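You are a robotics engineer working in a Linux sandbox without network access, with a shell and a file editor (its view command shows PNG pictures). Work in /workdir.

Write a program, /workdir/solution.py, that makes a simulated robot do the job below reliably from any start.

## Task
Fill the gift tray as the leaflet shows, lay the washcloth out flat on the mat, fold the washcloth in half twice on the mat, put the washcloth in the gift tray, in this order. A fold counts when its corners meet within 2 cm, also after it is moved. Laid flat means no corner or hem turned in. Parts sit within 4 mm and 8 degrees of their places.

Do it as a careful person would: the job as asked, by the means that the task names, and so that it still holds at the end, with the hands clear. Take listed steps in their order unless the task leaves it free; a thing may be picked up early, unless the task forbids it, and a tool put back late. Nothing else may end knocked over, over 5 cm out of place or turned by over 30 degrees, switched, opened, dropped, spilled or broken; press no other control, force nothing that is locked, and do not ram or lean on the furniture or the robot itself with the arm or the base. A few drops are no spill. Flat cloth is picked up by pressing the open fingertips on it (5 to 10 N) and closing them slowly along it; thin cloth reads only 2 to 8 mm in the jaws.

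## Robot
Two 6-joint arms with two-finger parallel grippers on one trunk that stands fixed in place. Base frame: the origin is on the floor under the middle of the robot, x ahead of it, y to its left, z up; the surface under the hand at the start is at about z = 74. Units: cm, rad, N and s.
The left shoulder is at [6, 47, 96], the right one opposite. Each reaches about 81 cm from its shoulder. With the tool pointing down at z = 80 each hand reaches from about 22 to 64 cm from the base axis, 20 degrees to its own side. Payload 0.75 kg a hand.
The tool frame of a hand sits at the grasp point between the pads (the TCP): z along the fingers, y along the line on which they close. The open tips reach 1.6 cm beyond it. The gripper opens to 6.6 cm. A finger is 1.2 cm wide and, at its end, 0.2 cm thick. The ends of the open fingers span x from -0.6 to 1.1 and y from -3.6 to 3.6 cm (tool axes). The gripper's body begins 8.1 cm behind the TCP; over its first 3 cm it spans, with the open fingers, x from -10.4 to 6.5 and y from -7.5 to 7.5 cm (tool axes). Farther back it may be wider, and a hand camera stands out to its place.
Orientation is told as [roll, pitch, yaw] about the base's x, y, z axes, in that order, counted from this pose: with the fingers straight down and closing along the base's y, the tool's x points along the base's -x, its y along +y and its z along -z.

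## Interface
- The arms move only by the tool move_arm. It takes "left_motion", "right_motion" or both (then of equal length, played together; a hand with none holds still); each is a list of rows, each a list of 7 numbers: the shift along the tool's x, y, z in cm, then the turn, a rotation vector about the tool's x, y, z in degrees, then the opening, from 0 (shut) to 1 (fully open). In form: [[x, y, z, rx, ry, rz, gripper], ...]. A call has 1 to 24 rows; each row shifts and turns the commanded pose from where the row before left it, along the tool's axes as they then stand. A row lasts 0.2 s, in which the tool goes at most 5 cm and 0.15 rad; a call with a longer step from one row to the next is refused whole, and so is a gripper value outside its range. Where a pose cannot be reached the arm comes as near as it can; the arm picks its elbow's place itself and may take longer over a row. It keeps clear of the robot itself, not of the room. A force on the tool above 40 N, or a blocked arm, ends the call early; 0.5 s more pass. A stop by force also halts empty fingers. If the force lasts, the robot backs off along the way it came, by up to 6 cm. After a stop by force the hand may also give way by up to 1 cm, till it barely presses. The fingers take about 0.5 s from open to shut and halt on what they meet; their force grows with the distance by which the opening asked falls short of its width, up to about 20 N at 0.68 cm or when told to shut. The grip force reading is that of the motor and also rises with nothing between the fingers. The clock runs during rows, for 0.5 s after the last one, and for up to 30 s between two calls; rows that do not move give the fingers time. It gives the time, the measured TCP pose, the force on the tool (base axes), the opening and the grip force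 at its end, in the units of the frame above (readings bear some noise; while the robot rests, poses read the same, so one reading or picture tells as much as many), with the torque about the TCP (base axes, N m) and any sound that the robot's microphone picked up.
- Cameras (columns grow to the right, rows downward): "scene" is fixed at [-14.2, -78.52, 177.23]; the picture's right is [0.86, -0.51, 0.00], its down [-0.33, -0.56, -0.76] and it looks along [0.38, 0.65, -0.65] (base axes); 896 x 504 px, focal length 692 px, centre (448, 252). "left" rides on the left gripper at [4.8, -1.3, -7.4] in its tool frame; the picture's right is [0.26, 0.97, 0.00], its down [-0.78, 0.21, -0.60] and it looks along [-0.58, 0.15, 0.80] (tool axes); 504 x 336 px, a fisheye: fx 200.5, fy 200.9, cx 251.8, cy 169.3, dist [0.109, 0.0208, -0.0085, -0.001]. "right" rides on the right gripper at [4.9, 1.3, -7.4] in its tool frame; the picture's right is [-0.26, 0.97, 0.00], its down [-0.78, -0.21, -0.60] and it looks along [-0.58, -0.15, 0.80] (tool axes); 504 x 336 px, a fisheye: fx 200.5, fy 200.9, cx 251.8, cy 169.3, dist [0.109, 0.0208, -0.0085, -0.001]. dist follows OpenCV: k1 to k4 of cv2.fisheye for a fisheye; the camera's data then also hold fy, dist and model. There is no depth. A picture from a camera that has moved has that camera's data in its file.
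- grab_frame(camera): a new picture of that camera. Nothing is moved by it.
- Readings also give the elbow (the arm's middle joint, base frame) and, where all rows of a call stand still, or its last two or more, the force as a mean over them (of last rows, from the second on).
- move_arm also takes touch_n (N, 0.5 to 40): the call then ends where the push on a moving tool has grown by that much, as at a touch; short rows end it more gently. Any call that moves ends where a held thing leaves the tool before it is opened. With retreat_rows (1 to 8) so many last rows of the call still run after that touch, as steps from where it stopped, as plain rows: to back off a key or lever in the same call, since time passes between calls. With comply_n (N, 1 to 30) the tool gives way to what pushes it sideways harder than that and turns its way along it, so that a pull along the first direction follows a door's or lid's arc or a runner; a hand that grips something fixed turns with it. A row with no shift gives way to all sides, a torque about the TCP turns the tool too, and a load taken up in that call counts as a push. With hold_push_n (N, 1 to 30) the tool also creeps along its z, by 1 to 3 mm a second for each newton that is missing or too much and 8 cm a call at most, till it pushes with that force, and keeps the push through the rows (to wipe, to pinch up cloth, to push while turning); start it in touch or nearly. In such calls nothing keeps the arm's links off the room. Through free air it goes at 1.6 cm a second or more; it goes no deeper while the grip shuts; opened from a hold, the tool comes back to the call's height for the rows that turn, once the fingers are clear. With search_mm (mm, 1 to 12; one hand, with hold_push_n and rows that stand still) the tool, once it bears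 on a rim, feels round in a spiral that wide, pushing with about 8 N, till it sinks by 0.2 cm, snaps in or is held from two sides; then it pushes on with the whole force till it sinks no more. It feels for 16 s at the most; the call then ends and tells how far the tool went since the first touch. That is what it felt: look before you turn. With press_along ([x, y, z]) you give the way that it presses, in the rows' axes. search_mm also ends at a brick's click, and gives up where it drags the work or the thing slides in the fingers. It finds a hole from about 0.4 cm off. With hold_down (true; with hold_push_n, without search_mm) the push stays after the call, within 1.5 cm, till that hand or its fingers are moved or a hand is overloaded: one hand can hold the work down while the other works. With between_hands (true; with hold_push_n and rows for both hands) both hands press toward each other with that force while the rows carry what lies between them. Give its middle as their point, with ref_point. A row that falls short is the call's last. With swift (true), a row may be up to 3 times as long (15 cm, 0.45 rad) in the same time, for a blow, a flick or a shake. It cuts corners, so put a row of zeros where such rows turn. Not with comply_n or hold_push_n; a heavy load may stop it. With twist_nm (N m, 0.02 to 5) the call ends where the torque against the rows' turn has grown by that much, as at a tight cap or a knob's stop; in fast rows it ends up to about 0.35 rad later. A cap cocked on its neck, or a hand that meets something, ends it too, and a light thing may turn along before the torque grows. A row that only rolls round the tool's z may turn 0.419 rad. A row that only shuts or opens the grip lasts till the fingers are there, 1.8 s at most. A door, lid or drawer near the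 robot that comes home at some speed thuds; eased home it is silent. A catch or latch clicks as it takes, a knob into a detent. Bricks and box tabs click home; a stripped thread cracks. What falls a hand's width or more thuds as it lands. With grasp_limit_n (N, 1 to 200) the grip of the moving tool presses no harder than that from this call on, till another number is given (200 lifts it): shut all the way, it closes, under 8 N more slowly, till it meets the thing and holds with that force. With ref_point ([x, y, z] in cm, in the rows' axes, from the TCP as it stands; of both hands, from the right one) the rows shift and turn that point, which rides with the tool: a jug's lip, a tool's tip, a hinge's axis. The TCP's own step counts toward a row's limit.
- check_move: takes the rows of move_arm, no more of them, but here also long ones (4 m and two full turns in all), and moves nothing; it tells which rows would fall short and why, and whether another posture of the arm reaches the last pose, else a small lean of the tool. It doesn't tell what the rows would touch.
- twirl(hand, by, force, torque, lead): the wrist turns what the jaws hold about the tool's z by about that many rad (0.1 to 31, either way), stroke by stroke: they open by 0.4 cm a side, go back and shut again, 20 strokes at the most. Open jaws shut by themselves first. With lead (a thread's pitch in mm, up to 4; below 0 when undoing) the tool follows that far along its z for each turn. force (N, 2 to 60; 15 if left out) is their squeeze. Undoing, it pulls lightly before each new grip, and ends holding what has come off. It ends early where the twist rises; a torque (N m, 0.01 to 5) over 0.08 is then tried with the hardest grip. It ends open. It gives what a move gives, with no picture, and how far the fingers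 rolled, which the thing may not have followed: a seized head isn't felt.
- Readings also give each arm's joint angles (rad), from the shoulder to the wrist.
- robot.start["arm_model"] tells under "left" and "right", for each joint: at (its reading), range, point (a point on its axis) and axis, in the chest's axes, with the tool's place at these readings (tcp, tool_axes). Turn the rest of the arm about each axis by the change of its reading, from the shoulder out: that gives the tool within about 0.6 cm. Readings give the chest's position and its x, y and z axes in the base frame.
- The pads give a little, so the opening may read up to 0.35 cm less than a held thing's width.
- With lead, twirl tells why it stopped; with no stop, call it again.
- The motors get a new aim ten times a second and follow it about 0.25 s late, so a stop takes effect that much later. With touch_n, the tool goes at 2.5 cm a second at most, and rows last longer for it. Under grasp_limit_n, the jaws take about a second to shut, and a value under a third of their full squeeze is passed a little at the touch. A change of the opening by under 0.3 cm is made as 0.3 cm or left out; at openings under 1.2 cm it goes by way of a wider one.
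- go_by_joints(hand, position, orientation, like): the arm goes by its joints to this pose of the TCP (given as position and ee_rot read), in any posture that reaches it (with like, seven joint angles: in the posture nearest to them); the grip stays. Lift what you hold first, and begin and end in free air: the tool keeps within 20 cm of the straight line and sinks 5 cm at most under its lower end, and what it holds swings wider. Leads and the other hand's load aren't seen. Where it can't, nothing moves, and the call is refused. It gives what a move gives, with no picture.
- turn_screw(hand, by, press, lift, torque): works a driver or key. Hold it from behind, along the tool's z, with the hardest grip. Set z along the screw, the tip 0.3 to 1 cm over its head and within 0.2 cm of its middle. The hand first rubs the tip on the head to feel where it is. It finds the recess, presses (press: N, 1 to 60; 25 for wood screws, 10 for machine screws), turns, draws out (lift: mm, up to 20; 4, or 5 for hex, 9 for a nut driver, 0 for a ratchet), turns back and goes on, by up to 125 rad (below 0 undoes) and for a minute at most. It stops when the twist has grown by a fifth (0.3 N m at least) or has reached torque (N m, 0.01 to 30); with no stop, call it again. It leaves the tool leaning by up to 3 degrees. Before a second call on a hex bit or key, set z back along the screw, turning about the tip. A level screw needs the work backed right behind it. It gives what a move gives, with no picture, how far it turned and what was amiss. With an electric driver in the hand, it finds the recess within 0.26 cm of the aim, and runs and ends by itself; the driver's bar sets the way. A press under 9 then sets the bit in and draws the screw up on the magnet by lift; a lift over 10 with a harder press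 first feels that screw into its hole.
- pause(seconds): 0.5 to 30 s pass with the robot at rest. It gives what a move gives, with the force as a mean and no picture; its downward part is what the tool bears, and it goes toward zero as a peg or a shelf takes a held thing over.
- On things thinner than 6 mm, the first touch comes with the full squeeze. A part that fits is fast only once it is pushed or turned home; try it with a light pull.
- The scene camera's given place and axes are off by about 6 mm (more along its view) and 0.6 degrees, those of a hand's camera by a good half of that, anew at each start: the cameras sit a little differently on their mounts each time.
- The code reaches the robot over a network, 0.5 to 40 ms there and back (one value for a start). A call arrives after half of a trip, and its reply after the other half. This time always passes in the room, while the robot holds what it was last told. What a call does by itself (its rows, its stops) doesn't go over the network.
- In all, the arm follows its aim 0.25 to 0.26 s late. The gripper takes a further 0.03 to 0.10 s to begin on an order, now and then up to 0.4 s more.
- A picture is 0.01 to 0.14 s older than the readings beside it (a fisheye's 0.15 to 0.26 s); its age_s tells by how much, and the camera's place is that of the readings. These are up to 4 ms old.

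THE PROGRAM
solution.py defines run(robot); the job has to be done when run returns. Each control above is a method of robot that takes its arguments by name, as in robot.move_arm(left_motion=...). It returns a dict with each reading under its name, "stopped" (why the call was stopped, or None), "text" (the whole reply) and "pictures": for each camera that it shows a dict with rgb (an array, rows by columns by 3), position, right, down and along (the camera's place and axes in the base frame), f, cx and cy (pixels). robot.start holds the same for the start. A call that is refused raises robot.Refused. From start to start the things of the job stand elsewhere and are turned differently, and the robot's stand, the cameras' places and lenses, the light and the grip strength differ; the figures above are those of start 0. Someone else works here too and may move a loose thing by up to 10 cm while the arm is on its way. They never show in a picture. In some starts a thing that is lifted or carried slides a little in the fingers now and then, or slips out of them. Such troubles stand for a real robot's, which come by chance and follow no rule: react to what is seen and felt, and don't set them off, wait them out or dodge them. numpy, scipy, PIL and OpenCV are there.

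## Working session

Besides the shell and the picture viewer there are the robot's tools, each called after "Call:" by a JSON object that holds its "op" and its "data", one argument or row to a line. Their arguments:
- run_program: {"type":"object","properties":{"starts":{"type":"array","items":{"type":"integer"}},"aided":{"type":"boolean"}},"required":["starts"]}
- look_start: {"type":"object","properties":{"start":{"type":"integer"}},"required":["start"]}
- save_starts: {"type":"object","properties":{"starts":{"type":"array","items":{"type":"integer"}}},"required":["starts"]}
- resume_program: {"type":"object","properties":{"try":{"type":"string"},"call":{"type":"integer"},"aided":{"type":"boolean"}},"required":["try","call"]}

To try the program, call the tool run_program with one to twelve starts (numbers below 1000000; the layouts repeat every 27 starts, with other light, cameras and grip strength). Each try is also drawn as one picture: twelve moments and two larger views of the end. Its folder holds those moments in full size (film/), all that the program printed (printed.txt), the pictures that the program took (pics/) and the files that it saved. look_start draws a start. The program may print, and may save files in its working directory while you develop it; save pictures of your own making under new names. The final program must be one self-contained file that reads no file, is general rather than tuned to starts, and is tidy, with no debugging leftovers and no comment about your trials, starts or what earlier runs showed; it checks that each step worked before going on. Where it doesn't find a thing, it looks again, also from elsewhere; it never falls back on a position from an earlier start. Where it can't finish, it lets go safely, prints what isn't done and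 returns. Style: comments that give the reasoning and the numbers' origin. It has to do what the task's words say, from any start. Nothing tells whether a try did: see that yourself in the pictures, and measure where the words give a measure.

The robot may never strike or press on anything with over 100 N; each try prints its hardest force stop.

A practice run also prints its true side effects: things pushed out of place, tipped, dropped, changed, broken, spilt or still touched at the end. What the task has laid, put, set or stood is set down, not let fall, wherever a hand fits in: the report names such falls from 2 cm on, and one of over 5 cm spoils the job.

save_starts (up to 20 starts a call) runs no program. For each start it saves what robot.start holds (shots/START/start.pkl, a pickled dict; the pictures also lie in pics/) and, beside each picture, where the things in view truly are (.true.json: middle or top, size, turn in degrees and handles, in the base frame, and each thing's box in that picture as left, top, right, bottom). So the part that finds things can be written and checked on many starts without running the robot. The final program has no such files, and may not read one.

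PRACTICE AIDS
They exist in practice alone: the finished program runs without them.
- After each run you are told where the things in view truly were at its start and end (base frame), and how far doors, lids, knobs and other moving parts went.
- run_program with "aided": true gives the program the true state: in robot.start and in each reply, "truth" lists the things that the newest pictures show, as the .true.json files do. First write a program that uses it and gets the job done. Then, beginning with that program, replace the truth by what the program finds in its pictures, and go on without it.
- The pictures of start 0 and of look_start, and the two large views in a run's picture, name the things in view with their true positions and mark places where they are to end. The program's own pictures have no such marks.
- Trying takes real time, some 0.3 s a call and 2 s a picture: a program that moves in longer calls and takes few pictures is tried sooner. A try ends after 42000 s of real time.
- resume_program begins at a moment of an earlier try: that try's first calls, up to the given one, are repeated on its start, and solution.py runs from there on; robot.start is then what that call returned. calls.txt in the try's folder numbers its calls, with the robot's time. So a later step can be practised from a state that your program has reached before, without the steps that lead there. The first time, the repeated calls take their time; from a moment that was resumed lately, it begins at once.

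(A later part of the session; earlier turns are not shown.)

```bash
cd /workdir; ls; wc -l src/*.py dev/*.py
```

```text
dev
pics
runs
shots
solution.py
src
start0
   440 src/a_core.py
   335 src/b_view.py
    96 src/c_shapes.py
   166 src/d_things.py
   469 src/e_bench.py
   271 src/f_tray.py
    11 src/g_cloth.py
    50 dev/cal1.py
    17 dev/cal2.py
    23 dev/cal3.py
    33 dev/col.py
    41 dev/e2.py
    32 dev/e3.py
   100 dev/e4.py
   115 dev/e5.py
    32 dev/e6.py
    24 dev/e7.py
    48 dev/explib.py
    33 dev/fing.py
    69 dev/geo.py
    18 dev/jt.py
    30 dev/lay.py
    16 dev/lay2.py
    41 dev/log.py
    33 dev/meas.py
    30 dev/mock.py
    10 dev/mont.py
    14 dev/mv.py
    13 dev/ov.py
    57 dev/rd.py
    10 dev/s.py
    13 dev/sheet.py
    10 dev/show.py
    19 dev/sw.py
    10 dev/t_cal.py
    12 dev/t_find.py
    16 dev/t_mat.py
    17 dev/t_mock5.py
    37 dev/t_mock7.py
    24 dev/t_refit.py
     8 dev/truth.py
     9 dev/tt.py
    26 dev/xc.py
  2878 total
```

```bash
cd /workdir; cat src/a_core.py
```

```text
import copy
import itertools

import cv2
import numpy as np
from scipy.optimize import least_squares
from scipy.spatial.distance import cdist

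TABLE = 74.0      # height of the table top; all heights are calibrated to it
TIP = 1.6         # the fingertips reach this far beyond the TCP
TIPS = np.array([0.4, 0.0, TIP])   # the middle between their ends, in the tool frame
FULL_OPEN = 6.6   # widest opening of the jaws
UP = np.array([0.0, 0.0, 1.0])
DOWN_AXES = np.diag([-1.0, 1.0, -1.0])   # tool axes at roll = pitch = yaw = 0


class Trouble(Exception):
    """A step did not work; the text says which."""


class Lost(Trouble):
    """A move, a grasp or a placing failed in a way that is worth another try."""


# ---------------------------------------------------------------------------
# Poses (4 x 4 matrices, cm; angles named yaw or tilt are in degrees)
# ---------------------------------------------------------------------------

def rot(vector):
    return cv2.Rodrigues(np.array(vector, float))[0]


def rotvec(R):
    axis = np.array([R[2, 1] - R[1, 2], R[0, 2] - R[2, 0], R[1, 0] - R[0, 1]]) / 2
    sin, cos = np.linalg.norm(axis), (np.trace(R) - 1) / 2
    if cos < -0.9:
        return cv2.Rodrigues(np.ascontiguousarray(R))[0].ravel()
    return axis * (np.arctan2(sin, cos) / sin if sin > 1e-12 else 1.0)


def pose(position=(0, 0, 0), R=None):
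    M = np.eye(4)
    M[:3, 3] = position
    if R is not None:
        M[:3, :3] = R
    return M


def spin(yaw):
    return rot(UP * np.radians(yaw))


def upright(x, y, z, yaw):
    return pose((x, y, z), spin(yaw))


def yaw_of(M):
    return bearing(M[:2, 0])


def bearing(v):
    return np.degrees(np.arctan2(v[1], v[0]))


def heading(yaw):
    return spin(yaw)[:, 0]


def wrap(angle, period=360.0):
    return (angle + period / 2) % period - period / 2


def unit(v):
    return v / np.maximum(np.linalg.norm(v, axis=-1, keepdims=True), 1e-9)


def norm(v):
    return np.linalg.norm(v, axis=-1)


def inv(M):
    return pose(-M[:3, :3].T @ M[:3, 3], M[:3, :3].T)


def apply(M, points):
    return np.asarray(points, float) @ M[:3, :3].T + M[:3, 3]


def from_six(v):
    return pose(v[:3], rot(v[3:]))


def to_six(M):
    return np.r_[M[:3, 3], rotvec(M[:3, :3])]


def shifted(M, by):
    return pose(M[:3, 3] + by, M[:3, :3])


def raised(M, height):
    return shifted(M, UP * height)


def orthonormal(R):
    u, _, vt = np.linalg.svd(R)
    return u @ vt


def camera_pose(picture):
    axes = np.c_[picture["right"], picture["down"], picture["along"]]
    return pose(picture["position"], orthonormal(axes))


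# ---------------------------------------------------------------------------
# Arms
# ---------------------------------------------------------------------------

JOINTS = [0, 1, 3, 4, 5, 6]   # the third of the seven readings is a dummy
HAND_LENGTH = 20.0            # wrist centre to TCP, from the arm model
WRIST_REACH = 59.3            # upper arm 30.6 + forearm 30, less a bend of the elbow
ELBOW_LIMIT = 2.47            # the arm silently stays short of bends over about 2.53 rad
# Friction and gravity leave each joint this far from its aim (rad) after a move
# up (1) or down (-1) its range. They are first values; each arm refines them.
JOINT_LAG = {1: (-0.006, 0.002, 0.0, -0.005, -0.004, -0.008), -1: (0.006, 0.022, 0.02, 0.005, 0.006, 0.008)}
# The robot keeps these corners of the hand (fingers, rail, camera, back; tool
# axes) off its base plate. They and the limits come from check_move's answers.
HAND_CORNERS = np.array([[x, side * y, z] for side in (1, -1) for x, y, z in (
    (1.5, 3.6, 1.6), (2.2, 4.9, -1.0), (-1.6, 4.9, -1.0), (3.3, 7.4, -4.2), (-3.4, 7.4, -4.2), (6.6, 1.5, -6.4),
    (-9.8, 2.0, -9.5))])
PLATE_FRONT, PLATE_TOP = 18.7, 84.5


class Arm:
    """Kinematics and state of one arm.

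    The readings come from the motors and are off by constant joint offsets.
    `nominal` maps joints to the pose that the robot reports and is commanded
    in; `true` maps them to where the hand really is, once calibrated.
    """

    def __init__(self, name, start):
        model = start["arm_model"][name]
        chest = np.array(start["chest position"])
        self.name = name
        self.side = 1 if name == "left" else -1
        self.rest = np.array(model["at"])[JOINTS]
        self.range = np.array(model["range"])[JOINTS]
        self.points = np.array(model["point"])[JOINTS] + chest
        self.axes = unit(np.array(model["axis"])[JOINTS])
        self.home = pose(model["tcp"] + chest, orthonormal(np.array(model["tool_axes"]).T))
        self.shoulder = self.points[1]
        self.errors = np.zeros(18)   # joint offsets, camera mount, arm base
        self.lag = {way: np.array(lag) for way, lag in JOINT_LAG.items()}
        self.opening, self.view = 1.0, None
        self.read(start)
        self.lose_aim()
        self.mounts = [to_six(inv(self.nominal(self.q)) @ camera_pose(start["pictures"][name]))]

    def read(self, reply):
        roll, pitch, yaw = reply[self.name + "_ee_rot"]
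        R = rot([0, 0, yaw]) @ rot([0, pitch, 0]) @ rot([roll, 0, 0]) @ DOWN_AXES
        # The pose is told to 0.1 mm, the joints only to 1 mrad: refine them.
        joints = np.array(reply[self.name + "_joint angles"])[JOINTS]
        self.q = self.invert(pose(reply[self.name + "_position"], R), joints)
        self.force = np.array(reply[self.name + "_contact_force"])
        self.width = reply[self.name + "_gripper_width"]
        self.squeeze = reply[self.name + "_gripper_force"]

    def chain(self, q):
        """Tool pose and its Jacobian by the product of the joints' turns."""
        M, axes, points = np.eye(4), [], []
        for axis, point, angle in zip(self.axes, self.points, q - self.rest):
            axes.append(M[:3, :3] @ axis)
            points.append(apply(M, point))
            R = rot(axis * angle)
            M = M @ pose(point - R @ point, R)
        M = M @ self.home
        return M, np.vstack([np.cross(axes, M[:3, 3] - np.array(points)).T, np.array(axes).T])

    def nominal(self, q):
        return self.chain(q)[0]

    def invert(self, target, q):
        """Damped Newton steps from q to the joints of a nominal pose."""
        scale = np.r_[1, 1, 1, [HAND_LENGTH] * 3]
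        for _ in range(40):
            M, J = self.chain(q)
            miss = scale * np.r_[target[:3, 3] - M[:3, 3], rotvec(target[:3, :3] @ M[:3, :3].T)]
            if np.abs(miss).max() < 1e-3:
                break
            J = J * scale[:, None]
            step = np.linalg.solve(J.T @ J + 0.05 * np.eye(6), J.T @ miss)
            q = q + step / max(1.0, np.abs(step).max() / 0.4)
        return q

    def base(self, errors):
        return pose(self.shoulder) @ from_six(errors[12:]) @ pose(-self.shoulder)

    def true(self, q, errors=None):
        errors = self.errors if errors is None else errors
        return self.base(errors) @ self.nominal(q + errors[:6])

    def mount(self, errors=None):
        """True pose of the camera in the tool frame."""
        errors = self.errors if errors is None else errors
        return from_six(errors[6:12]) @ self.told_mount()

    def told_mount(self):
        return from_six(np.mean(self.mounts, axis=0))

    @property
    def tool(self):
        return self.true(self.q)

    pose = tool

    def solve(self, target, reach=WRIST_REACH):
        """Joints (elbow up, wrist unflipped) for a true pose, or None."""
        target = inv(self.base(self.errors)) @ target
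        wrist = target[:3, 3] - HAND_LENGTH * target[:3, 2] - self.shoulder
        if norm(wrist) > reach:
            return None
        azimuth = np.radians(bearing(wrist))
        q = np.array([azimuth * self.axes[0, 2], 0.3, 1.4, 0.0, 1.2, 0.0])
        sideways = self.nominal(q)[:3, :2].T @ target[:3, 0]
        q[5] = np.arctan2(sideways[1], sideways[0]) * np.sign(self.axes[5] @ self.home[:3, 2])
        q = self.invert(target, q)
        if norm(to_six(inv(self.nominal(q)) @ target)) > 0.02:
            return None
        q = q - self.errors[:6]
        q[5] = wrap(q[5], 2 * np.pi)
        inside = (q > self.range[:, 0] + 0.05) & (q < self.range[:, 1] - 0.05)
        # A nearly straight wrist would make the forearm spin: keep it bent.
        return q if inside.all() and q[4] > 0.15 and abs(q[3]) < 1.4 else None

    def meets_plate(self, M):
        x, y, z = apply(M, HAND_CORNERS).T
        # The arms' own feet stand on the plate and are taller.
        wall = np.where(np.abs(np.abs(y) - abs(self.shoulder[1])) < 12, PLATE_TOP + 6, PLATE_TOP)
        return ((x < PLATE_FRONT) & (z < wall)).any()

    def can(self, *poses):
        """Whether the arm reaches all these poses with some room to spare."""
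        for M in poses:
            q = None if self.meets_plate(M) else self.solve(M, WRIST_REACH - 0.5)
            if q is None or q[2] > ELBOW_LIMIT:
                return False
        return True

    def azimuth(self, point):
        return bearing(np.asarray(point)[:2] - self.shoulder[:2])

    def hand(self, point, yaw, tilt=0.0, lean=None, held=(0, 0, 0)):
        """Tool pose with its point `held` at a place: fingers down and the camera
        looking along yaw, then tilted so that the fingers point toward the
        direction lean (away from the shoulder, if none is given)."""
        lean = self.azimuth(point) if lean is None else lean
        R = rot(np.radians(tilt) * heading(lean - 90)) @ spin(yaw) @ DOWN_AXES
        return pose(np.array(point) - R @ held, R)

    def leaning(self, M, held=(0, 0, 0)):
        """A pose, tilted about a point of the tool as far as the arm needs to reach it."""
        point = apply(M, held)
        for tilt in np.radians(np.arange(0, 70, 2)):
            R = rot(tilt * heading(self.azimuth(point) - 90)) @ M[:3, :3]
            if norm(point - R @ held - HAND_LENGTH * R[:, 2] - self.shoulder) < WRIST_REACH - 1.5:
                break
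        return pose(point - R @ held, R)

    def reaching(self, point, yaw, tilt=0.0, held=(0, 0, 0)):
        return self.leaning(self.hand(point, yaw, tilt, None, held), held)

    def viewing(self, point, distance, yaw, tilt=0.0, ahead=8.0):
        """A pose from which the camera sees a point so many degrees ahead of the
        fingers' direction. The fingers leave -8 to 18 degrees free."""
        for more in range(int(tilt), 75, 3):
            M = self.hand(point, yaw, more)
            sight = rot([0, -np.radians(ahead), 0])[:, 2]
            M[:3, 3] = point - M[:3, :3] @ (distance * sight + self.mount()[:3, 3])
            if self.can(M):
                return M
        return None

    def lose_aim(self):
        """Rows count from the robot's aim, which is unknown at first and after a
        stop or a push. The next long free move shows it again."""
        self.aim, self.lost_aim = self.q - (self.lag[1] + self.lag[-1]) / 2, True

    def aim_for(self, q, q_from):
        """The aim that friction turns into the joints q, coming from q_from."""
        ways = [q - q_from > 0.002, q - q_from < -0.002]
        return q - np.select(ways, [self.lag[1], self.lag[-1]], self.q - self.aim)

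    def learn(self, turned):
        """After a free move, joints that slid show their lag, or else the aim."""
        slid = np.abs(turned) > 0.03
        surplus = (self.q - self.aim - np.where(turned > 0, self.lag[1], self.lag[-1])) * slid
        if self.lost_aim or np.abs(surplus).max() > 0.04:
            self.aim, self.lost_aim = self.aim + surplus, slid.sum() < 5
        else:
            for way in self.lag:
                self.lag[way] += 0.25 * surplus * (np.sign(turned) == way)


def eased(count):
    """Shares of a path after each of so many rows, slower at both ends."""
    middle = np.arange(count) + 0.5
    steps = np.minimum(1.0, np.minimum(middle, count - middle) / 1.5)
    return np.cumsum(steps) / steps.sum()


class Body:
    """Both arms: motion, grip and pictures."""

    def __init__(self, robot):
        self.robot = robot
        self.left, self.right = self.arms = [Arm(name, robot.start) for name in ("left", "right")]
        self.moved = False
        self.table_colour = {}

    def call(self, control, **arguments):
        try:
            reply = getattr(self.robot, control)(**arguments)
        except self.robot.Refused as refusal:
            raise Trouble(f"{control} was refused: {refusal}") from None
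        for arm in self.arms:
            arm.read(reply)
        self.moved = control != "pause"
        return reply

    def pause(self, seconds=0.5):
        self.call("pause", seconds=seconds)

    @staticmethod
    def line(arm, start, end, count):
        """Rows for a straight way of the TCP. The orientation follows the
        joints, so that the wrist turns the way that its range allows."""
        first, last = arm.nominal(start), arm.nominal(end)
        rows, before = [], first
        for share in eased(count):
            M = arm.nominal(start + share * (end - start))
            M[:3, 3] = first[:3, 3] + share * (last[:3, 3] - first[:3, 3])
            rows.append(to_six(inv(before) @ M))
            before = M
        return np.array(rows)

    def play(self, aims, speed=20.0, openings=None, **options):
        """Runs the arms together through their lists of aims; False if stopped."""
        rows = {arm: [] for arm in aims}
        for leg in range(len(next(iter(aims.values())))):
            for count in itertools.count(1):
                lines = [self.line(arm, ([arm.aim] + way)[leg], way[leg], count) for arm, way in aims.items()]
                steps = np.vstack(lines)
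                # A row lasts 0.2 s and may turn by 0.15 rad.
                if norm(steps[:, :3]).max() <= speed * 0.2 and norm(steps[:, 3:]).max() <= 0.145:
                    break
            for arm, steps in zip(aims, lines):
                rows[arm].extend(steps)
        for arm, way in aims.items():
            if openings and arm in openings:
                arm.opening = float(np.clip(openings[arm] / FULL_OPEN, 0, 1))
            rows[arm] = [[*map(float, row[:3]), *map(float, np.degrees(row[3:])), arm.opening]
                         for row in rows[arm]]
            arm.aim = way[-1]
        for first in range(0, len(rows[arm]), 24):
            motions = {arm.name + "_motion": rows[arm][first:first + 24] for arm in aims}
            reply = self.call("move_arm", **motions, **options)
            if reply["stopped"] or "out of reach" in reply["text"]:
                for arm in aims:
                    arm.lose_aim()
                return False
        return True

    def move_both(self, paths, speed=20.0, openings=None, free=True, **options):
        """Moves hands through lists of true poses; False if stopped on the way.
        `free` says that nothing but a light load acts on the hands at the end."""
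        aims, last_start = {}, {}
        for arm, path in paths.items():
            joints = [arm.solve(M, WRIST_REACH + 0.7) for M in path]
            if any(q is None for q in joints):
                raise Lost(f"the {arm.name} hand cannot reach {path[-1][:3, 3].round()}")
            aims[arm] = [arm.aim_for(q, before) for q, before in zip(joints, [arm.q] + joints)]
            last_start[arm] = ([arm.q] + joints)[-2]
        arrived = self.play(aims, speed, openings, **options)
        if arrived and free:
            for arm in paths:
                arm.learn(arm.q - last_start[arm])
        return arrived

    def move(self, arm, *path, speed=20.0, opening=None, **options):
        return self.move_both({arm: path}, speed, None if opening is None else {arm: opening}, **options)

    def creep(self, arm, target, point=(0, 0, 0), within=0.12, tries=3):
        """Corrects a pose in free air till a point of the tool is where the target
        has it. Every move scatters by about 1 mm, so less is a matter of luck."""
        def miss():
            return norm((apply(arm.tool, point) - apply(target, point)) * (1, 1, 0.5))

        for _ in range(tries):
            if miss() < within:
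                break
            self.move(arm, target, speed=5.0)
        return miss()

    def push(self, arm, force, rows, opening=None, **options):
        """Presses straight down with a force for so many rows; then, if an
        opening is given, the jaws go to it while the push lasts."""
        motion = [[0.0] * 6 + [arm.opening]] * rows
        if opening is not None:
            arm.opening = opening / FULL_OPEN
            motion += [[0.0] * 6 + [arm.opening]] * 2
        reply = self.call("move_arm", **{arm.name + "_motion": motion}, hold_push_n=force,
                          press_along=(-arm.tool[2, :3]).tolist(), **options)
        arm.lose_aim()
        return reply

    def grip(self, arms, opening, limit=200):
        """Sets the jaws of one or two hands; the second row lets them settle."""
        arms = arms if isinstance(arms, (list, tuple)) else [arms]
        for arm in arms:
            arm.opening = float(np.clip(opening / FULL_OPEN, 0, 1))
        motions = {arm.name + "_motion": [[0.0] * 6 + [arm.opening]] * 2 for arm in arms}
        self.call("move_arm", **motions, grasp_limit_n=limit)

    def look(self, arm):
        """A picture from a hand, with the calibrated pose of its camera."""
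        if self.moved:
            self.pause()   # pictures are 0.26 s old, and the arm trails by as much
        picture = self.robot.grab_frame(camera=arm.name)["pictures"][arm.name]
        told = camera_pose(picture)
        if len(arm.mounts) < 6:
            arm.mounts.append(to_six(inv(arm.nominal(arm.q)) @ told))
        arm.q = arm.invert(told @ inv(arm.told_mount()), arm.q)
        view = View(picture, arm.tool @ arm.mount(), arm)
        if arm.name not in self.table_colour:
            self.table_colour[arm.name] = view.find_table_colour()
        view.balance(self.table_colour[arm.name])
        arm.view = view
        return view
```

```bash
cd /workdir; cat src/e_bench.py
```

```text
# ---------------------------------------------------------------------------
# Looking for things, moving among them, taking them and setting them down
# ---------------------------------------------------------------------------

def hand_solids(width, margin):
    """Fingers and body of a hand; the camera stands out at the body's front."""
    return finger_solids(width, margin) + [
        box_solid((-10.4 - margin, -7.5 - margin, -25), (6.5 + margin, 7.5 + margin, -8.1 + margin)),
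        box_solid((2, -3.5, -12), (7.0 + margin, 3.5, -6.5 + margin))]


def inside(points, solids):
    return np.any([(points @ solid[:, :3].T <= solid[:, 3]).all(-1) for solid in solids], axis=0)


def backed(M, distance):
    return M @ pose((0, 0, -distance))


class Grip:
    """A way to hold a thing: a point between the fingertips in its frame, the
    direction (yaw) in which the jaws close, what they then read and how far they open
    before, a tilt about the line of closing, and how far the tips reach past the point."""

    def __init__(self, point, closing, width, opening, tilt=0.0, bite=0.0):
        R = rot(np.radians(tilt) * heading(closing)) @ spin(closing - 90) @ DOWN_AXES
        self.tool = pose(point - R @ (TIPS - UP * bite), R)
        self.width, self.opening, self.cost = width, opening, 0.0


# For each shape, best first: the height of the fingertips above its foot, the
# direction of closing, its width there and the opening. In its place the insert
# stands 1.1 cm above the rim, and the gifts have neighbours along x, but for the
# soap, which has the card along y. The tips end 1.3 cm or more above the insert.
GRIPS = {INSERT: [(2.1, 90, 5.8, 6.6)], REST: [(0.9, 90, 3.2, 5.0)],
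         CARD: [(4.6, 90, 0.25, 3.0), (4.6, 0, 6.0, 6.6)], SOAP: [(2.9, 0, 6.0, 6.6), (2.9, 90, 2.2, 4.2)],
         CANDLE: [(2.9, 90, 4.2, 6.2)], BOTTLE: [(3.3, 90, 3.2, 5.2)], BALM: [(3.6, 90, 1.7, 3.8)]}


def grips(shape, places):
    """The grips with level jaws and fingers from above at all of a thing's places,
    the most upright first. Past 50 degrees the hand's body would touch the table."""
    found = []
    for rank, (height, closing, width, opening) in enumerate(GRIPS[shape]):
        # On a thing that lies, the tips reach past its middle as far as the table allows.
        room = apply(places[0], UP * height)[2] - apply(places[0], shape.points)[:, 2].min()
        for flip, tilt in itertools.product((0, 180), range(-90, 91, 5)):
            lean = lean_of(places[0] @ Grip(UP * height, closing + flip, width, opening, tilt).tool)
            bite = min(0.9, room - 0.15 - np.sin(np.radians(lean))) * (lean_of(places[0]) > 45)
            grip = Grip(UP * height, closing + flip, width, opening, tilt, max(0.0, bite))
            tools = [place @ grip.tool for place in places]
            grip.cost = max(map(lean_of, tools)) / 10 + 10 * rank
            if all(M[2, 2] < 0 and lean_of(M) <= 51 and abs(M[2, 1]) < 0.4 for M in tools):
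                found.append(grip)
    return sorted(found, key=lambda grip: grip.cost)


# The arm strays by 2 to 3 mm even on a short way, and the seats leave 1.5 to 2 mm
# in all. So a part comes in tilted and short of its seat: its low side dips in,
# meets the far wall and draws the light tray along, till the high side drops in too.
# These slopes along x and y (degrees) dip the low side by 2 to 5 mm.
ENTRY_SLOPES = {INSERT: (1.5, 5), CARD: (4, 12), SOAP: (3, 8), CANDLE: (8, 8), BOTTLE: (9, 9), BALM: (12, 12)}
ENTRY_SHORT, ENTRY_PAST = 0.28, 0.25


class Entry:
    """A sweep of a part over its seat in a level direction, in the axes of the seat's rim."""

    def __init__(self, shape, way):
        self.way = np.sign(way) if shape.period else unit(way)
        slope = np.radians(ENTRY_SLOPES[shape]) * self.way[:2]
        self.tilt = rot(np.cross(UP, np.r_[slope, 0]))
        self.dip = np.abs(slope) @ shape.size[:2] / 2
        self.start = -ENTRY_SHORT * self.way
        # A block goes across first: so the card finds its slot before it runs along it.
        self.legs = [self.way * (0, 1, 0), self.way * (1, 0, 0)] if shape.period else [self.way]

    def at(self, place, z):
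        return pose(place * (1, 1, 0) + UP * z, self.tilt)


# The share of a thing's edge points that a true fit has at least, where it is not 0.45.
LEAST_SHARE = {TRAY: 0.3, CARD: 0.3, INSERT: 0.55}


class Bench(Body):
    """The robot with what it knows of its table."""

    def __init__(self, robot):
        super().__init__(robot)
        self.things = {shape: Thing(shape) for shape in (TRAY, INSERT, REST, CARD, SOAP, CANDLE, BOTTLE, BALM)}
        self.mat = None
        self.cloth_points = np.zeros((0, 3))

    def known(self, *but):
        return [thing for thing in self.things.values() if thing.offset is not None and thing not in but]

    def load(self, arm):
        return [thing for thing in self.known() if thing.rides_on(arm)]

    def floor(self, point):
        on_mat = np.abs(apply(inv(self.mat), point)[:2]).max() < MAT_HALF
        return MAT_TOP if on_mat else TABLE

    def other(self, arm):
        return self.right if arm is self.left else self.left

    def nearest(self, point):
        return self.left if point[1] > 0 else self.right

    # ---- moving

    def obstacles(self, *but):
        return np.vstack([np.zeros((0, 3))] + [thing.points for thing in self.known(*but)])

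    @staticmethod
    def clashes(M, solids, points):
        """Whether solids in the tool frame would hold any of the points at the pose M."""
        return inside(apply(inv(M), points[norm(points - M[:3, 3]) < 22]), solids).any()

    def solids(self, arm, width, margin):
        """The hand and a box round each thing that it carries, in the tool frame."""
        solids = hand_solids(width, margin)
        for thing in self.load(arm):
            to_thing = inv(thing.pose) @ arm.tool
            box = box_solid(thing.shape.low - margin, thing.shape.high + margin)
            solids.append(np.c_[box[:, :3] @ to_thing[:3, :3], box[:, 3] - box[:, :3] @ to_thing[:3, 3]])
        return solids

    def move(self, arm, *path, **options):
        arrived = super().move(arm, *path, **options)
        self.check_hold(arm)
        return arrived

    def travel(self, arm, goal, opening=None, speed=25.0):
        """Goes up, across and down to a pose. A load goes no higher than it takes to
        clear the things on the way: what slips from a low hand does not fall far."""
        self.make_way(self.other(arm), goal)
        load, start = self.load(arm), arm.tool
        solids = self.solids(arm, max(arm.width, opening or 0), 0.8)
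        points = np.vstack([self.obstacles(*load), self.cloth_points])
        lowest = min(start[2, 3], goal[2, 3]) if load else TABLE + 12
        for z in lowest + np.arange(0, 24):
            ends = [M if z <= M[2, 3] else arm.leaning(raised(M, z - M[2, 3])) for M in (start, goal)]
            joints = [arm.solve(M, WRIST_REACH + 0.7) for M in ends]
            if any(q is None for q in joints):
                continue
            way = [pose(ends[0][:3, 3] + share * (ends[1] - ends[0])[:3, 3],
                        arm.true(joints[0] + share * (joints[1] - joints[0]))[:3, :3])
                   for share in np.linspace(0, 1, 24)[1:-1]]
            if not any(self.clashes(M, solids, points) or arm.meets_plate(M) for M in way):
                break
        path = [M for M, plain in zip(ends, (start, goal)) if M is not plain] + [goal]
        if not self.move(arm, *path, speed=speed, opening=opening):
            raise Lost(f"the {arm.name} hand was stopped on its way")

    def parking(self, arm):
        return arm.reaching((30, arm.side * 38, 102), -arm.side * 50, 10)

    def rise(self, arm):
        """Lifts a low hand straight up, clear of all that stands on the table."""
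        above = arm.leaning(raised(arm.tool, TABLE + 13 - arm.tool[2, 3]))
        if arm.tool[2, 3] < TABLE + 11.5 and arm.can(above):
            self.move(arm, above)

    def make_way(self, arm, goal):
        """Parks an empty hand if it is within 32 cm of where the other one is going."""
        near = arm.side * (arm.tool[1, 3] - goal[1, 3]) < 32
        if near and not self.load(arm) and norm(arm.tool[:3, 3] - self.parking(arm)[:3, 3]) > 3:
            self.rise(arm)
            self.move(arm, self.parking(arm), speed=25)

    # ---- looking

    def area(self):
        """The table within reach; it ends 70 cm either side of the mat."""
        middle = self.mat[1, 3]
        return (19, max(-72, middle - 66)), (68, min(60, middle + 66))

    def survey(self, turn=0.0):
        """Pictures of the whole table from three distances a side. A loaded hand stays."""
        arms = [arm for arm in self.arms if not self.load(arm)]
        views = [self.look(arm) for arm in self.arms if arm not in arms]
        for arm in arms:
            self.rise(arm)
        for x, z, tilt in ((26, 103, 0), (37, 104, 4), (45, 102, 16)):
            paths = {arm: [arm.reaching((x, arm.side * (31 - turn / 3), z), -arm.side * turn, tilt)] for arm in arms}
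            self.move_both(paths, 25, {arm: FULL_OPEN for arm in arms})
            views += [self.look(arm) for arm in arms]
        return views

    def views_of(self, arm, point, distance):
        """Pictures of a place from two sides, for depth."""
        views = []
        for turn, ahead in ((-35, 0), (35, 14)):
            M = arm.viewing(point, distance, arm.azimuth(point) + turn, 0, ahead)
            if M is not None:
                aside = shifted(M, heading(arm.azimuth(point) + 90) * turn * distance / 130)
                self.travel(arm, aside if arm.can(aside) else M, FULL_OPEN)
                views.append(self.look(arm))
        return views

    def spot(self, thing, views, area):
        """Searches pictures for a thing; True if it is there."""
        floors = [TABLE + 0.25]
        insert = self.things[INSERT]
        if thing.shape in POCKETS and insert.carrier is self.things[TRAY]:
            floors += [insert.pose[2, 3] + INSERT_TOP - depth for depth in (0, POCKET_DEPTH)]
        if thing.shape is CARD:
            floors.append(TABLE + 0.9)   # in its rest
        riders = [other for other in self.known() if other.rides_on(thing)]
        M = search(thing.shape, views, self.known(thing, *riders), area, floors, None if thing.offset is None else thing.pose)
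        if M is None:
            return False
        if thing.offset is not None and thing.shape.period < 360 and M[2, 2] > 0.9:
            # Of the turns that look alike, the one nearest to the last known is meant.
            change = yaw_of(thing.pose) - yaw_of(M)
            M = M @ upright(0, 0, 0, change - (wrap(change, 180) if thing.shape.period else 0))
        thing.settle(M, self.support(thing, M))
        if thing.shape is TRAY and insert.seated:
            any(self.refit(insert, view) for view in views)
        return True

    def support(self, thing, M):
        """The thing that another one stands in, if any."""
        for shape in (INSERT, REST, TRAY) if thing.shape in POCKETS else (TRAY,) if thing.shape is INSERT else ():
            host = self.things[shape]
            if host.offset is not None and (np.abs(apply(inv(host.pose), M[:3, 3])[:2]) < shape.size[:2] / 2).all():
                return host
        return None

    def find(self, thing, places=()):
        """Looks for a thing round its last place, or closely at other likely places,
        and then over the whole table, twice."""
        low, high = self.area()
        spots = [] if thing.offset is None else [(thing.middle, 30), (thing.middle, 19)]
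        for place, distance in spots + [(place, 19) for place in places]:
            place = np.r_[place[:2], TABLE + 2]
            arm = self.nearest(place)
            if self.load(arm):   # the other hand looks across, from well away
                arm, distance = self.other(arm), distance + 22
            views = self.views_of(arm, place, distance)
            if views and self.spot(thing, views, (np.maximum(place[:2] - 16, low), np.minimum(place[:2] + 16, high))):
                return
        for turn in (0, 60):
            if self.spot(thing, self.survey(turn), (low, high)):
                return
        raise Trouble(f"the {thing.name} was not found")

    def refit(self, thing, view):
        """Corrects a thing's pose by a close picture; False if it is not about there."""
        if thing.shape is CARD and isinstance(thing.carrier, Thing):
            thing = thing.carrier   # seen from above, a standing card is a mere line
        held = isinstance(thing.carrier, Arm)
        spread, axes = (HELD, view.tool) if held else (RESTING, None)
        reaches = (5.0, 11.0, 25.0)
        if thing.shape is TRAY:
            # From close by its pale, parallel edges are mistaken for one another, and
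            # the pictures that found it are better. This one only confirms them.
            spread, reaches = np.array(RESTING) / 25, (3.5,)
        fits = []
        while len(fits) < len(reaches) and not any(fit[1] > 0.75 for fit in fits):
            fits.append(fit_shape(thing.shape, thing.pose, [view], self.known(thing), reaches[len(fits)], spread, axes))
        M, share, count = max(fits, key=lambda fit: fit[1])
        say("refit", thing.name, "held" * held, to_six(inv(thing.pose) @ M) * [1, 1, 1, 57, 57, 57], round(share, 2), count)
        if share < LEAST_SHARE.get(thing.shape, 0.45) or count < 20:
            return False
        if thing.shape is INSERT and thing.seated:
            # The insert is a close fit in the tray and far easier to see, so it places both.
            tray = M @ inv(BAY)
            thing.carrier.settle(upright(*tray[:2, 3], M[2, 3] - TRAY_FLOOR, yaw_of(tray)), None)
        else:
            thing.settle(M, thing.carrier)
        return True

    # ---- taking and setting down

    def riders(self, thing):
        return [other for other in self.known() if other.rides_on(thing)]

    def top(self, thing):
        return max(other.points[:, 2].max() for other in [thing] + self.riders(thing))

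    def best_grip(self, arm, thing, *places):
        """The cheapest grip that suits all the places, or None. Leaning costs, and so
        does a wrist near the end of its roll, which leaves no room to correct."""
        points, best = self.obstacles(thing, *self.riders(thing)), None
        for grip in grips(thing.shape, places):
            tools = [place @ grip.tool for place in places]
            if best and grip.cost >= best.cost:
                break
            if not all(arm.can(M, backed(M, 4)) for M in tools):
                continue
            if any(self.clashes(M, hand_solids(grip.opening if M is tools[0] else grip.width + 0.8, 0.1), points)
                   for M in tools):
                continue
            roll = max(abs(arm.solve(M)[5]) for M in tools)
            grip.cost += roll / 10 + 10 * max(0.0, roll - 2.7)
            if not best or grip.cost < best.cost:
                best = grip
        return best

    def check_hold(self, arm):
        """Raises Lost if the thing in a hand has slipped out: the jaws have closed."""
        for thing in self.load(arm):
            if thing.carrier is arm and arm.width < 0.5 * thing.held_width:
                thing.settle(thing.pose, None)
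                raise Lost(f"the {thing.name} slipped out of the {arm.name} hand")

    def close_on(self, arm, thing, grip, limit=200):
        """Brings the jaws round a thing and shuts them. Returns the tool's target."""
        depth = self.top(thing) - apply(thing.pose @ grip.tool, TIPS)[2]
        self.travel(arm, arm.leaning(backed(thing.pose @ grip.tool, depth + 2.5)), grip.opening)
        # The last look comes as late as it can, for the thing may have been moved.
        if not self.refit(thing, self.look(arm)):
            raise Lost(f"the {thing.name} is no longer where it was")
        target = thing.pose @ grip.tool
        self.move(arm, backed(target, depth + 0.7), speed=10)
        self.creep(arm, backed(target, depth + 0.5), TIPS, 0.15, 2)
        self.move(arm, target, speed=7, free=False)
        say("take", thing.name, apply(inv(target), apply(arm.tool, TIPS)) - TIPS, arm.force)
        if abs(arm.tool[2, 3] - target[2, 3]) < 0.6:
            self.grip(arm, 0, limit)
            say("width", arm.width, arm.squeeze)
            # The pads give by up to 0.35 cm.
            if max(grip.width - 0.5, grip.width / 3) < arm.width < grip.width + 0.25:
                return target
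            self.grip(arm, grip.opening)
        self.move(arm, backed(target, depth + 2.0), speed=10)
        raise Lost(f"the {arm.name} hand missed the {thing.name}")

    def take(self, arm, thing, goal):
        """Grips a thing so that it can be set down at the goal, and lifts it clear."""
        grip = self.best_grip(arm, thing, thing.pose, goal)
        if grip is None:
            raise Lost(f"the {arm.name} hand has no grip on the {thing.name}")
        target = self.close_on(arm, thing, grip)
        # A thing that stands in a seat must leave it straight up.
        lift = 2.4 if thing.carrier in (self.things[REST], self.things[INSERT]) else 1.5
        # Closing centres the thing between the pads, and squares it to them.
        slide = (inv(arm.tool) @ target)[:3, 3] * (1, 0, 1)
        thing.settle(arm.tool @ pose(slide) @ inv(grip.tool), arm)
        thing.held_width = arm.width
        self.move(arm, raised(target, lift), speed=8)

    def let_go(self, arm, thing, carrier):
        """Opens the jaws by no more than neighbours allow, and backs off."""
        thing.settle(thing.pose, carrier)
        self.grip(arm, min(arm.width + 1.4, FULL_OPEN))
        self.move(arm, arm.leaning(backed(arm.tool, self.top(thing) - apply(arm.tool, TIPS)[2] + 2.5)), speed=12)

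    def hover(self, arm, thing, goal):
        """Carries a thing to a pose and sees how it now sits in the jaws."""
        self.travel(arm, goal @ inv(thing.offset), speed=18)
        view = self.look(arm)
        self.check_hold(arm)
        self.refit(thing, view)
        return view

    def set_down(self, arm, thing, goal):
        self.hover(arm, thing, raised(goal, 1.5))
        self.move(arm, raised(goal, -0.25) @ inv(thing.offset), speed=6, free=False)
        say("set down", thing.name, to_six(inv(goal) @ thing.pose), arm.force)
        self.let_go(arm, thing, None)
        thing.settle(shifted(goal, (thing.pose - goal)[:3, 3] * (1, 1, 0)), None)

    def lookout(self, arm, thing, host, mouth):
        """A place near a seat's mouth from where the held thing leaves edges of the
        host in view, both lengthwise and across. Near and low places are preferred."""
        solids, points = self.solids(arm, arm.width, 0.6), self.obstacles(thing)
        stand_in, choices = Thing(thing.shape), [(0.0, (0, 0, 7))]
        for offset in itertools.product((0, -5, 5), (4, -4, 10), (2.5, 7)):
            stand_in.settle(mouth @ pose(offset), None)
            M = stand_in.pose @ inv(thing.offset)
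            if arm.can(M) and not self.clashes(M, solids, points):
                edges = visible_edges(host.shape, host.pose, arm.view.moved_to(M), self.known(host, thing) + [stand_in])
                shown = min(45, *np.abs(edges[:, 3:5]).sum(0))
                choices.append((shown - norm(offset) / 2 - 2 * offset[2], offset))
        return mouth @ pose(max(choices)[1])

    def entries(self, arm, thing, host, mouth):
        """The sweeps that the arm can make without touching the parts nearby. It
        strays most along its reach, so those that go that way come first."""
        inward = host.pose[:3, :3].T @ heading(arm.azimuth(mouth[:3, 3]) + 180) * (1, 1, 0)
        solids, points, found = hand_solids(arm.width, 0.15), self.obstacles(thing), []
        for turn in (0, 180, 90, 270):
            way = spin(turn) @ inward
            if thing.shape is INSERT:
                way[1] = 1.0   # toward the end wall, not the small stops
            entry = Entry(thing.shape, way)
            tools = [mouth @ M @ inv(thing.offset) for M in (entry.at(entry.start, 1.0), entry.at(0.4 * entry.way, -0.5))]
            if arm.can(*tools) and not any(self.clashes(M, solids, points) for M in tools):
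                found.append(entry)
        return found

    def sweep(self, arm, thing, mouth, entry, depth):
        """Works a held part into its seat; True if it went all the way down."""
        def go(M, speed):
            self.move(arm, mouth @ M @ inv(thing.offset), speed=speed, free=False)
            say("sweep", M[:3, 3], to_six(inv(mouth) @ thing.pose) * [1, 1, 1, 57, 57, 57], arm.force)
            return (inv(mouth) @ thing.pose)[:3, 3]

        above = mouth @ entry.at(entry.start, entry.dip + 0.3) @ inv(thing.offset)
        self.travel(arm, raised(above, 0.7), speed=12)
        self.move(arm, above, speed=4)
        self.creep(arm, above, thing.offset[:3, 3], 0.15, 2)
        say("way", entry.way)
        aim = entry.start
        foot = go(entry.at(aim, -0.15), 2)
        # A card lands on its low corner, the others at about the height of their middle.
        rim, z = max(0.0, foot[2]) - entry.dip * (thing.shape is CARD), foot[2]
        # The arm gives by 1 cm to 8 N. So the part bears on the rim only lightly, and
        # the aim runs ahead of it till friction is overcome.
        for leg in entry.legs:
            for lead in (0.1, 0.45, 0.8, 1.15):
                z = max(-0.45, min(z, foot[2] - 0.12))
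                aim = aim + leg * (ENTRY_PAST + lead - aim @ leg)
                foot = go(entry.at(aim, z), 1.2)
                if foot @ leg > ENTRY_PAST - 0.1:
                    break
            aim = aim + leg * ((foot - aim) @ leg + 0.1)
        foot = go(entry.at(aim, min(z, -0.4)), 2)
        foot = go(pose(aim * (1, 1, 0) - 0.15 * entry.way - UP * 0.9), 2)
        if foot[2] < rim - 0.45:
            foot = go(pose(foot * (1, 1, 0) - UP * (depth + 0.4)), 3)
        # A part that hangs by one end swivels in the jaws and stops at half the depth.
        return foot[2] < max(rim + 0.35, 0.2) - depth

    def fit_in(self, arm, thing, host, seat, depth, tries):
        """Puts a held thing into its seat (a pose in the host), so deep below a rim.
        False if it would not go in; it is then still held."""
        def mouth():
            return host.pose @ raised(seat, depth)

        for attempt in range(tries):
            view = self.hover(arm, thing, self.lookout(arm, thing, host, mouth()))
            if not self.refit(host, view):
                self.find(self.things[TRAY])
                self.refit(host, self.hover(arm, thing, self.lookout(arm, thing, host, mouth())))
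            entries = self.entries(arm, thing, host, mouth())
            if not entries:
                break
            if self.sweep(arm, thing, mouth(), entries[attempt % len(entries)], depth):
                self.let_go(arm, thing, host)
                thing.settle(host.pose @ seat, host)
                return True
            # It may have swivelled, so it comes out with room to spare and is looked at.
            height = mouth()[2, 3] + 1.0 + thing.shape.size[0] / 10 - thing.pose[2, 3]
            self.move(arm, arm.leaning(raised(arm.tool, height)), speed=6)
            self.refit(thing, self.look(arm))
        return False

    def persist(self, thing, step, tries=5):
        """Runs a step on a thing; after a failed grasp it finds the thing and starts over."""
        for _ in range(tries):
            try:
                return step()
            except Lost as reason:
                say("LOST", reason)
                # It may have been moved along with what it stands in.
                tray, rest = self.things[TRAY], self.things[REST]
                if thing.rides_on(tray):
                    self.find(tray)
                sought = rest if thing.rides_on(rest) else thing
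                if not isinstance(sought.carrier, Arm):
                    self.find(sought)
        raise Trouble(f"the {thing.name} could not be handled")
```

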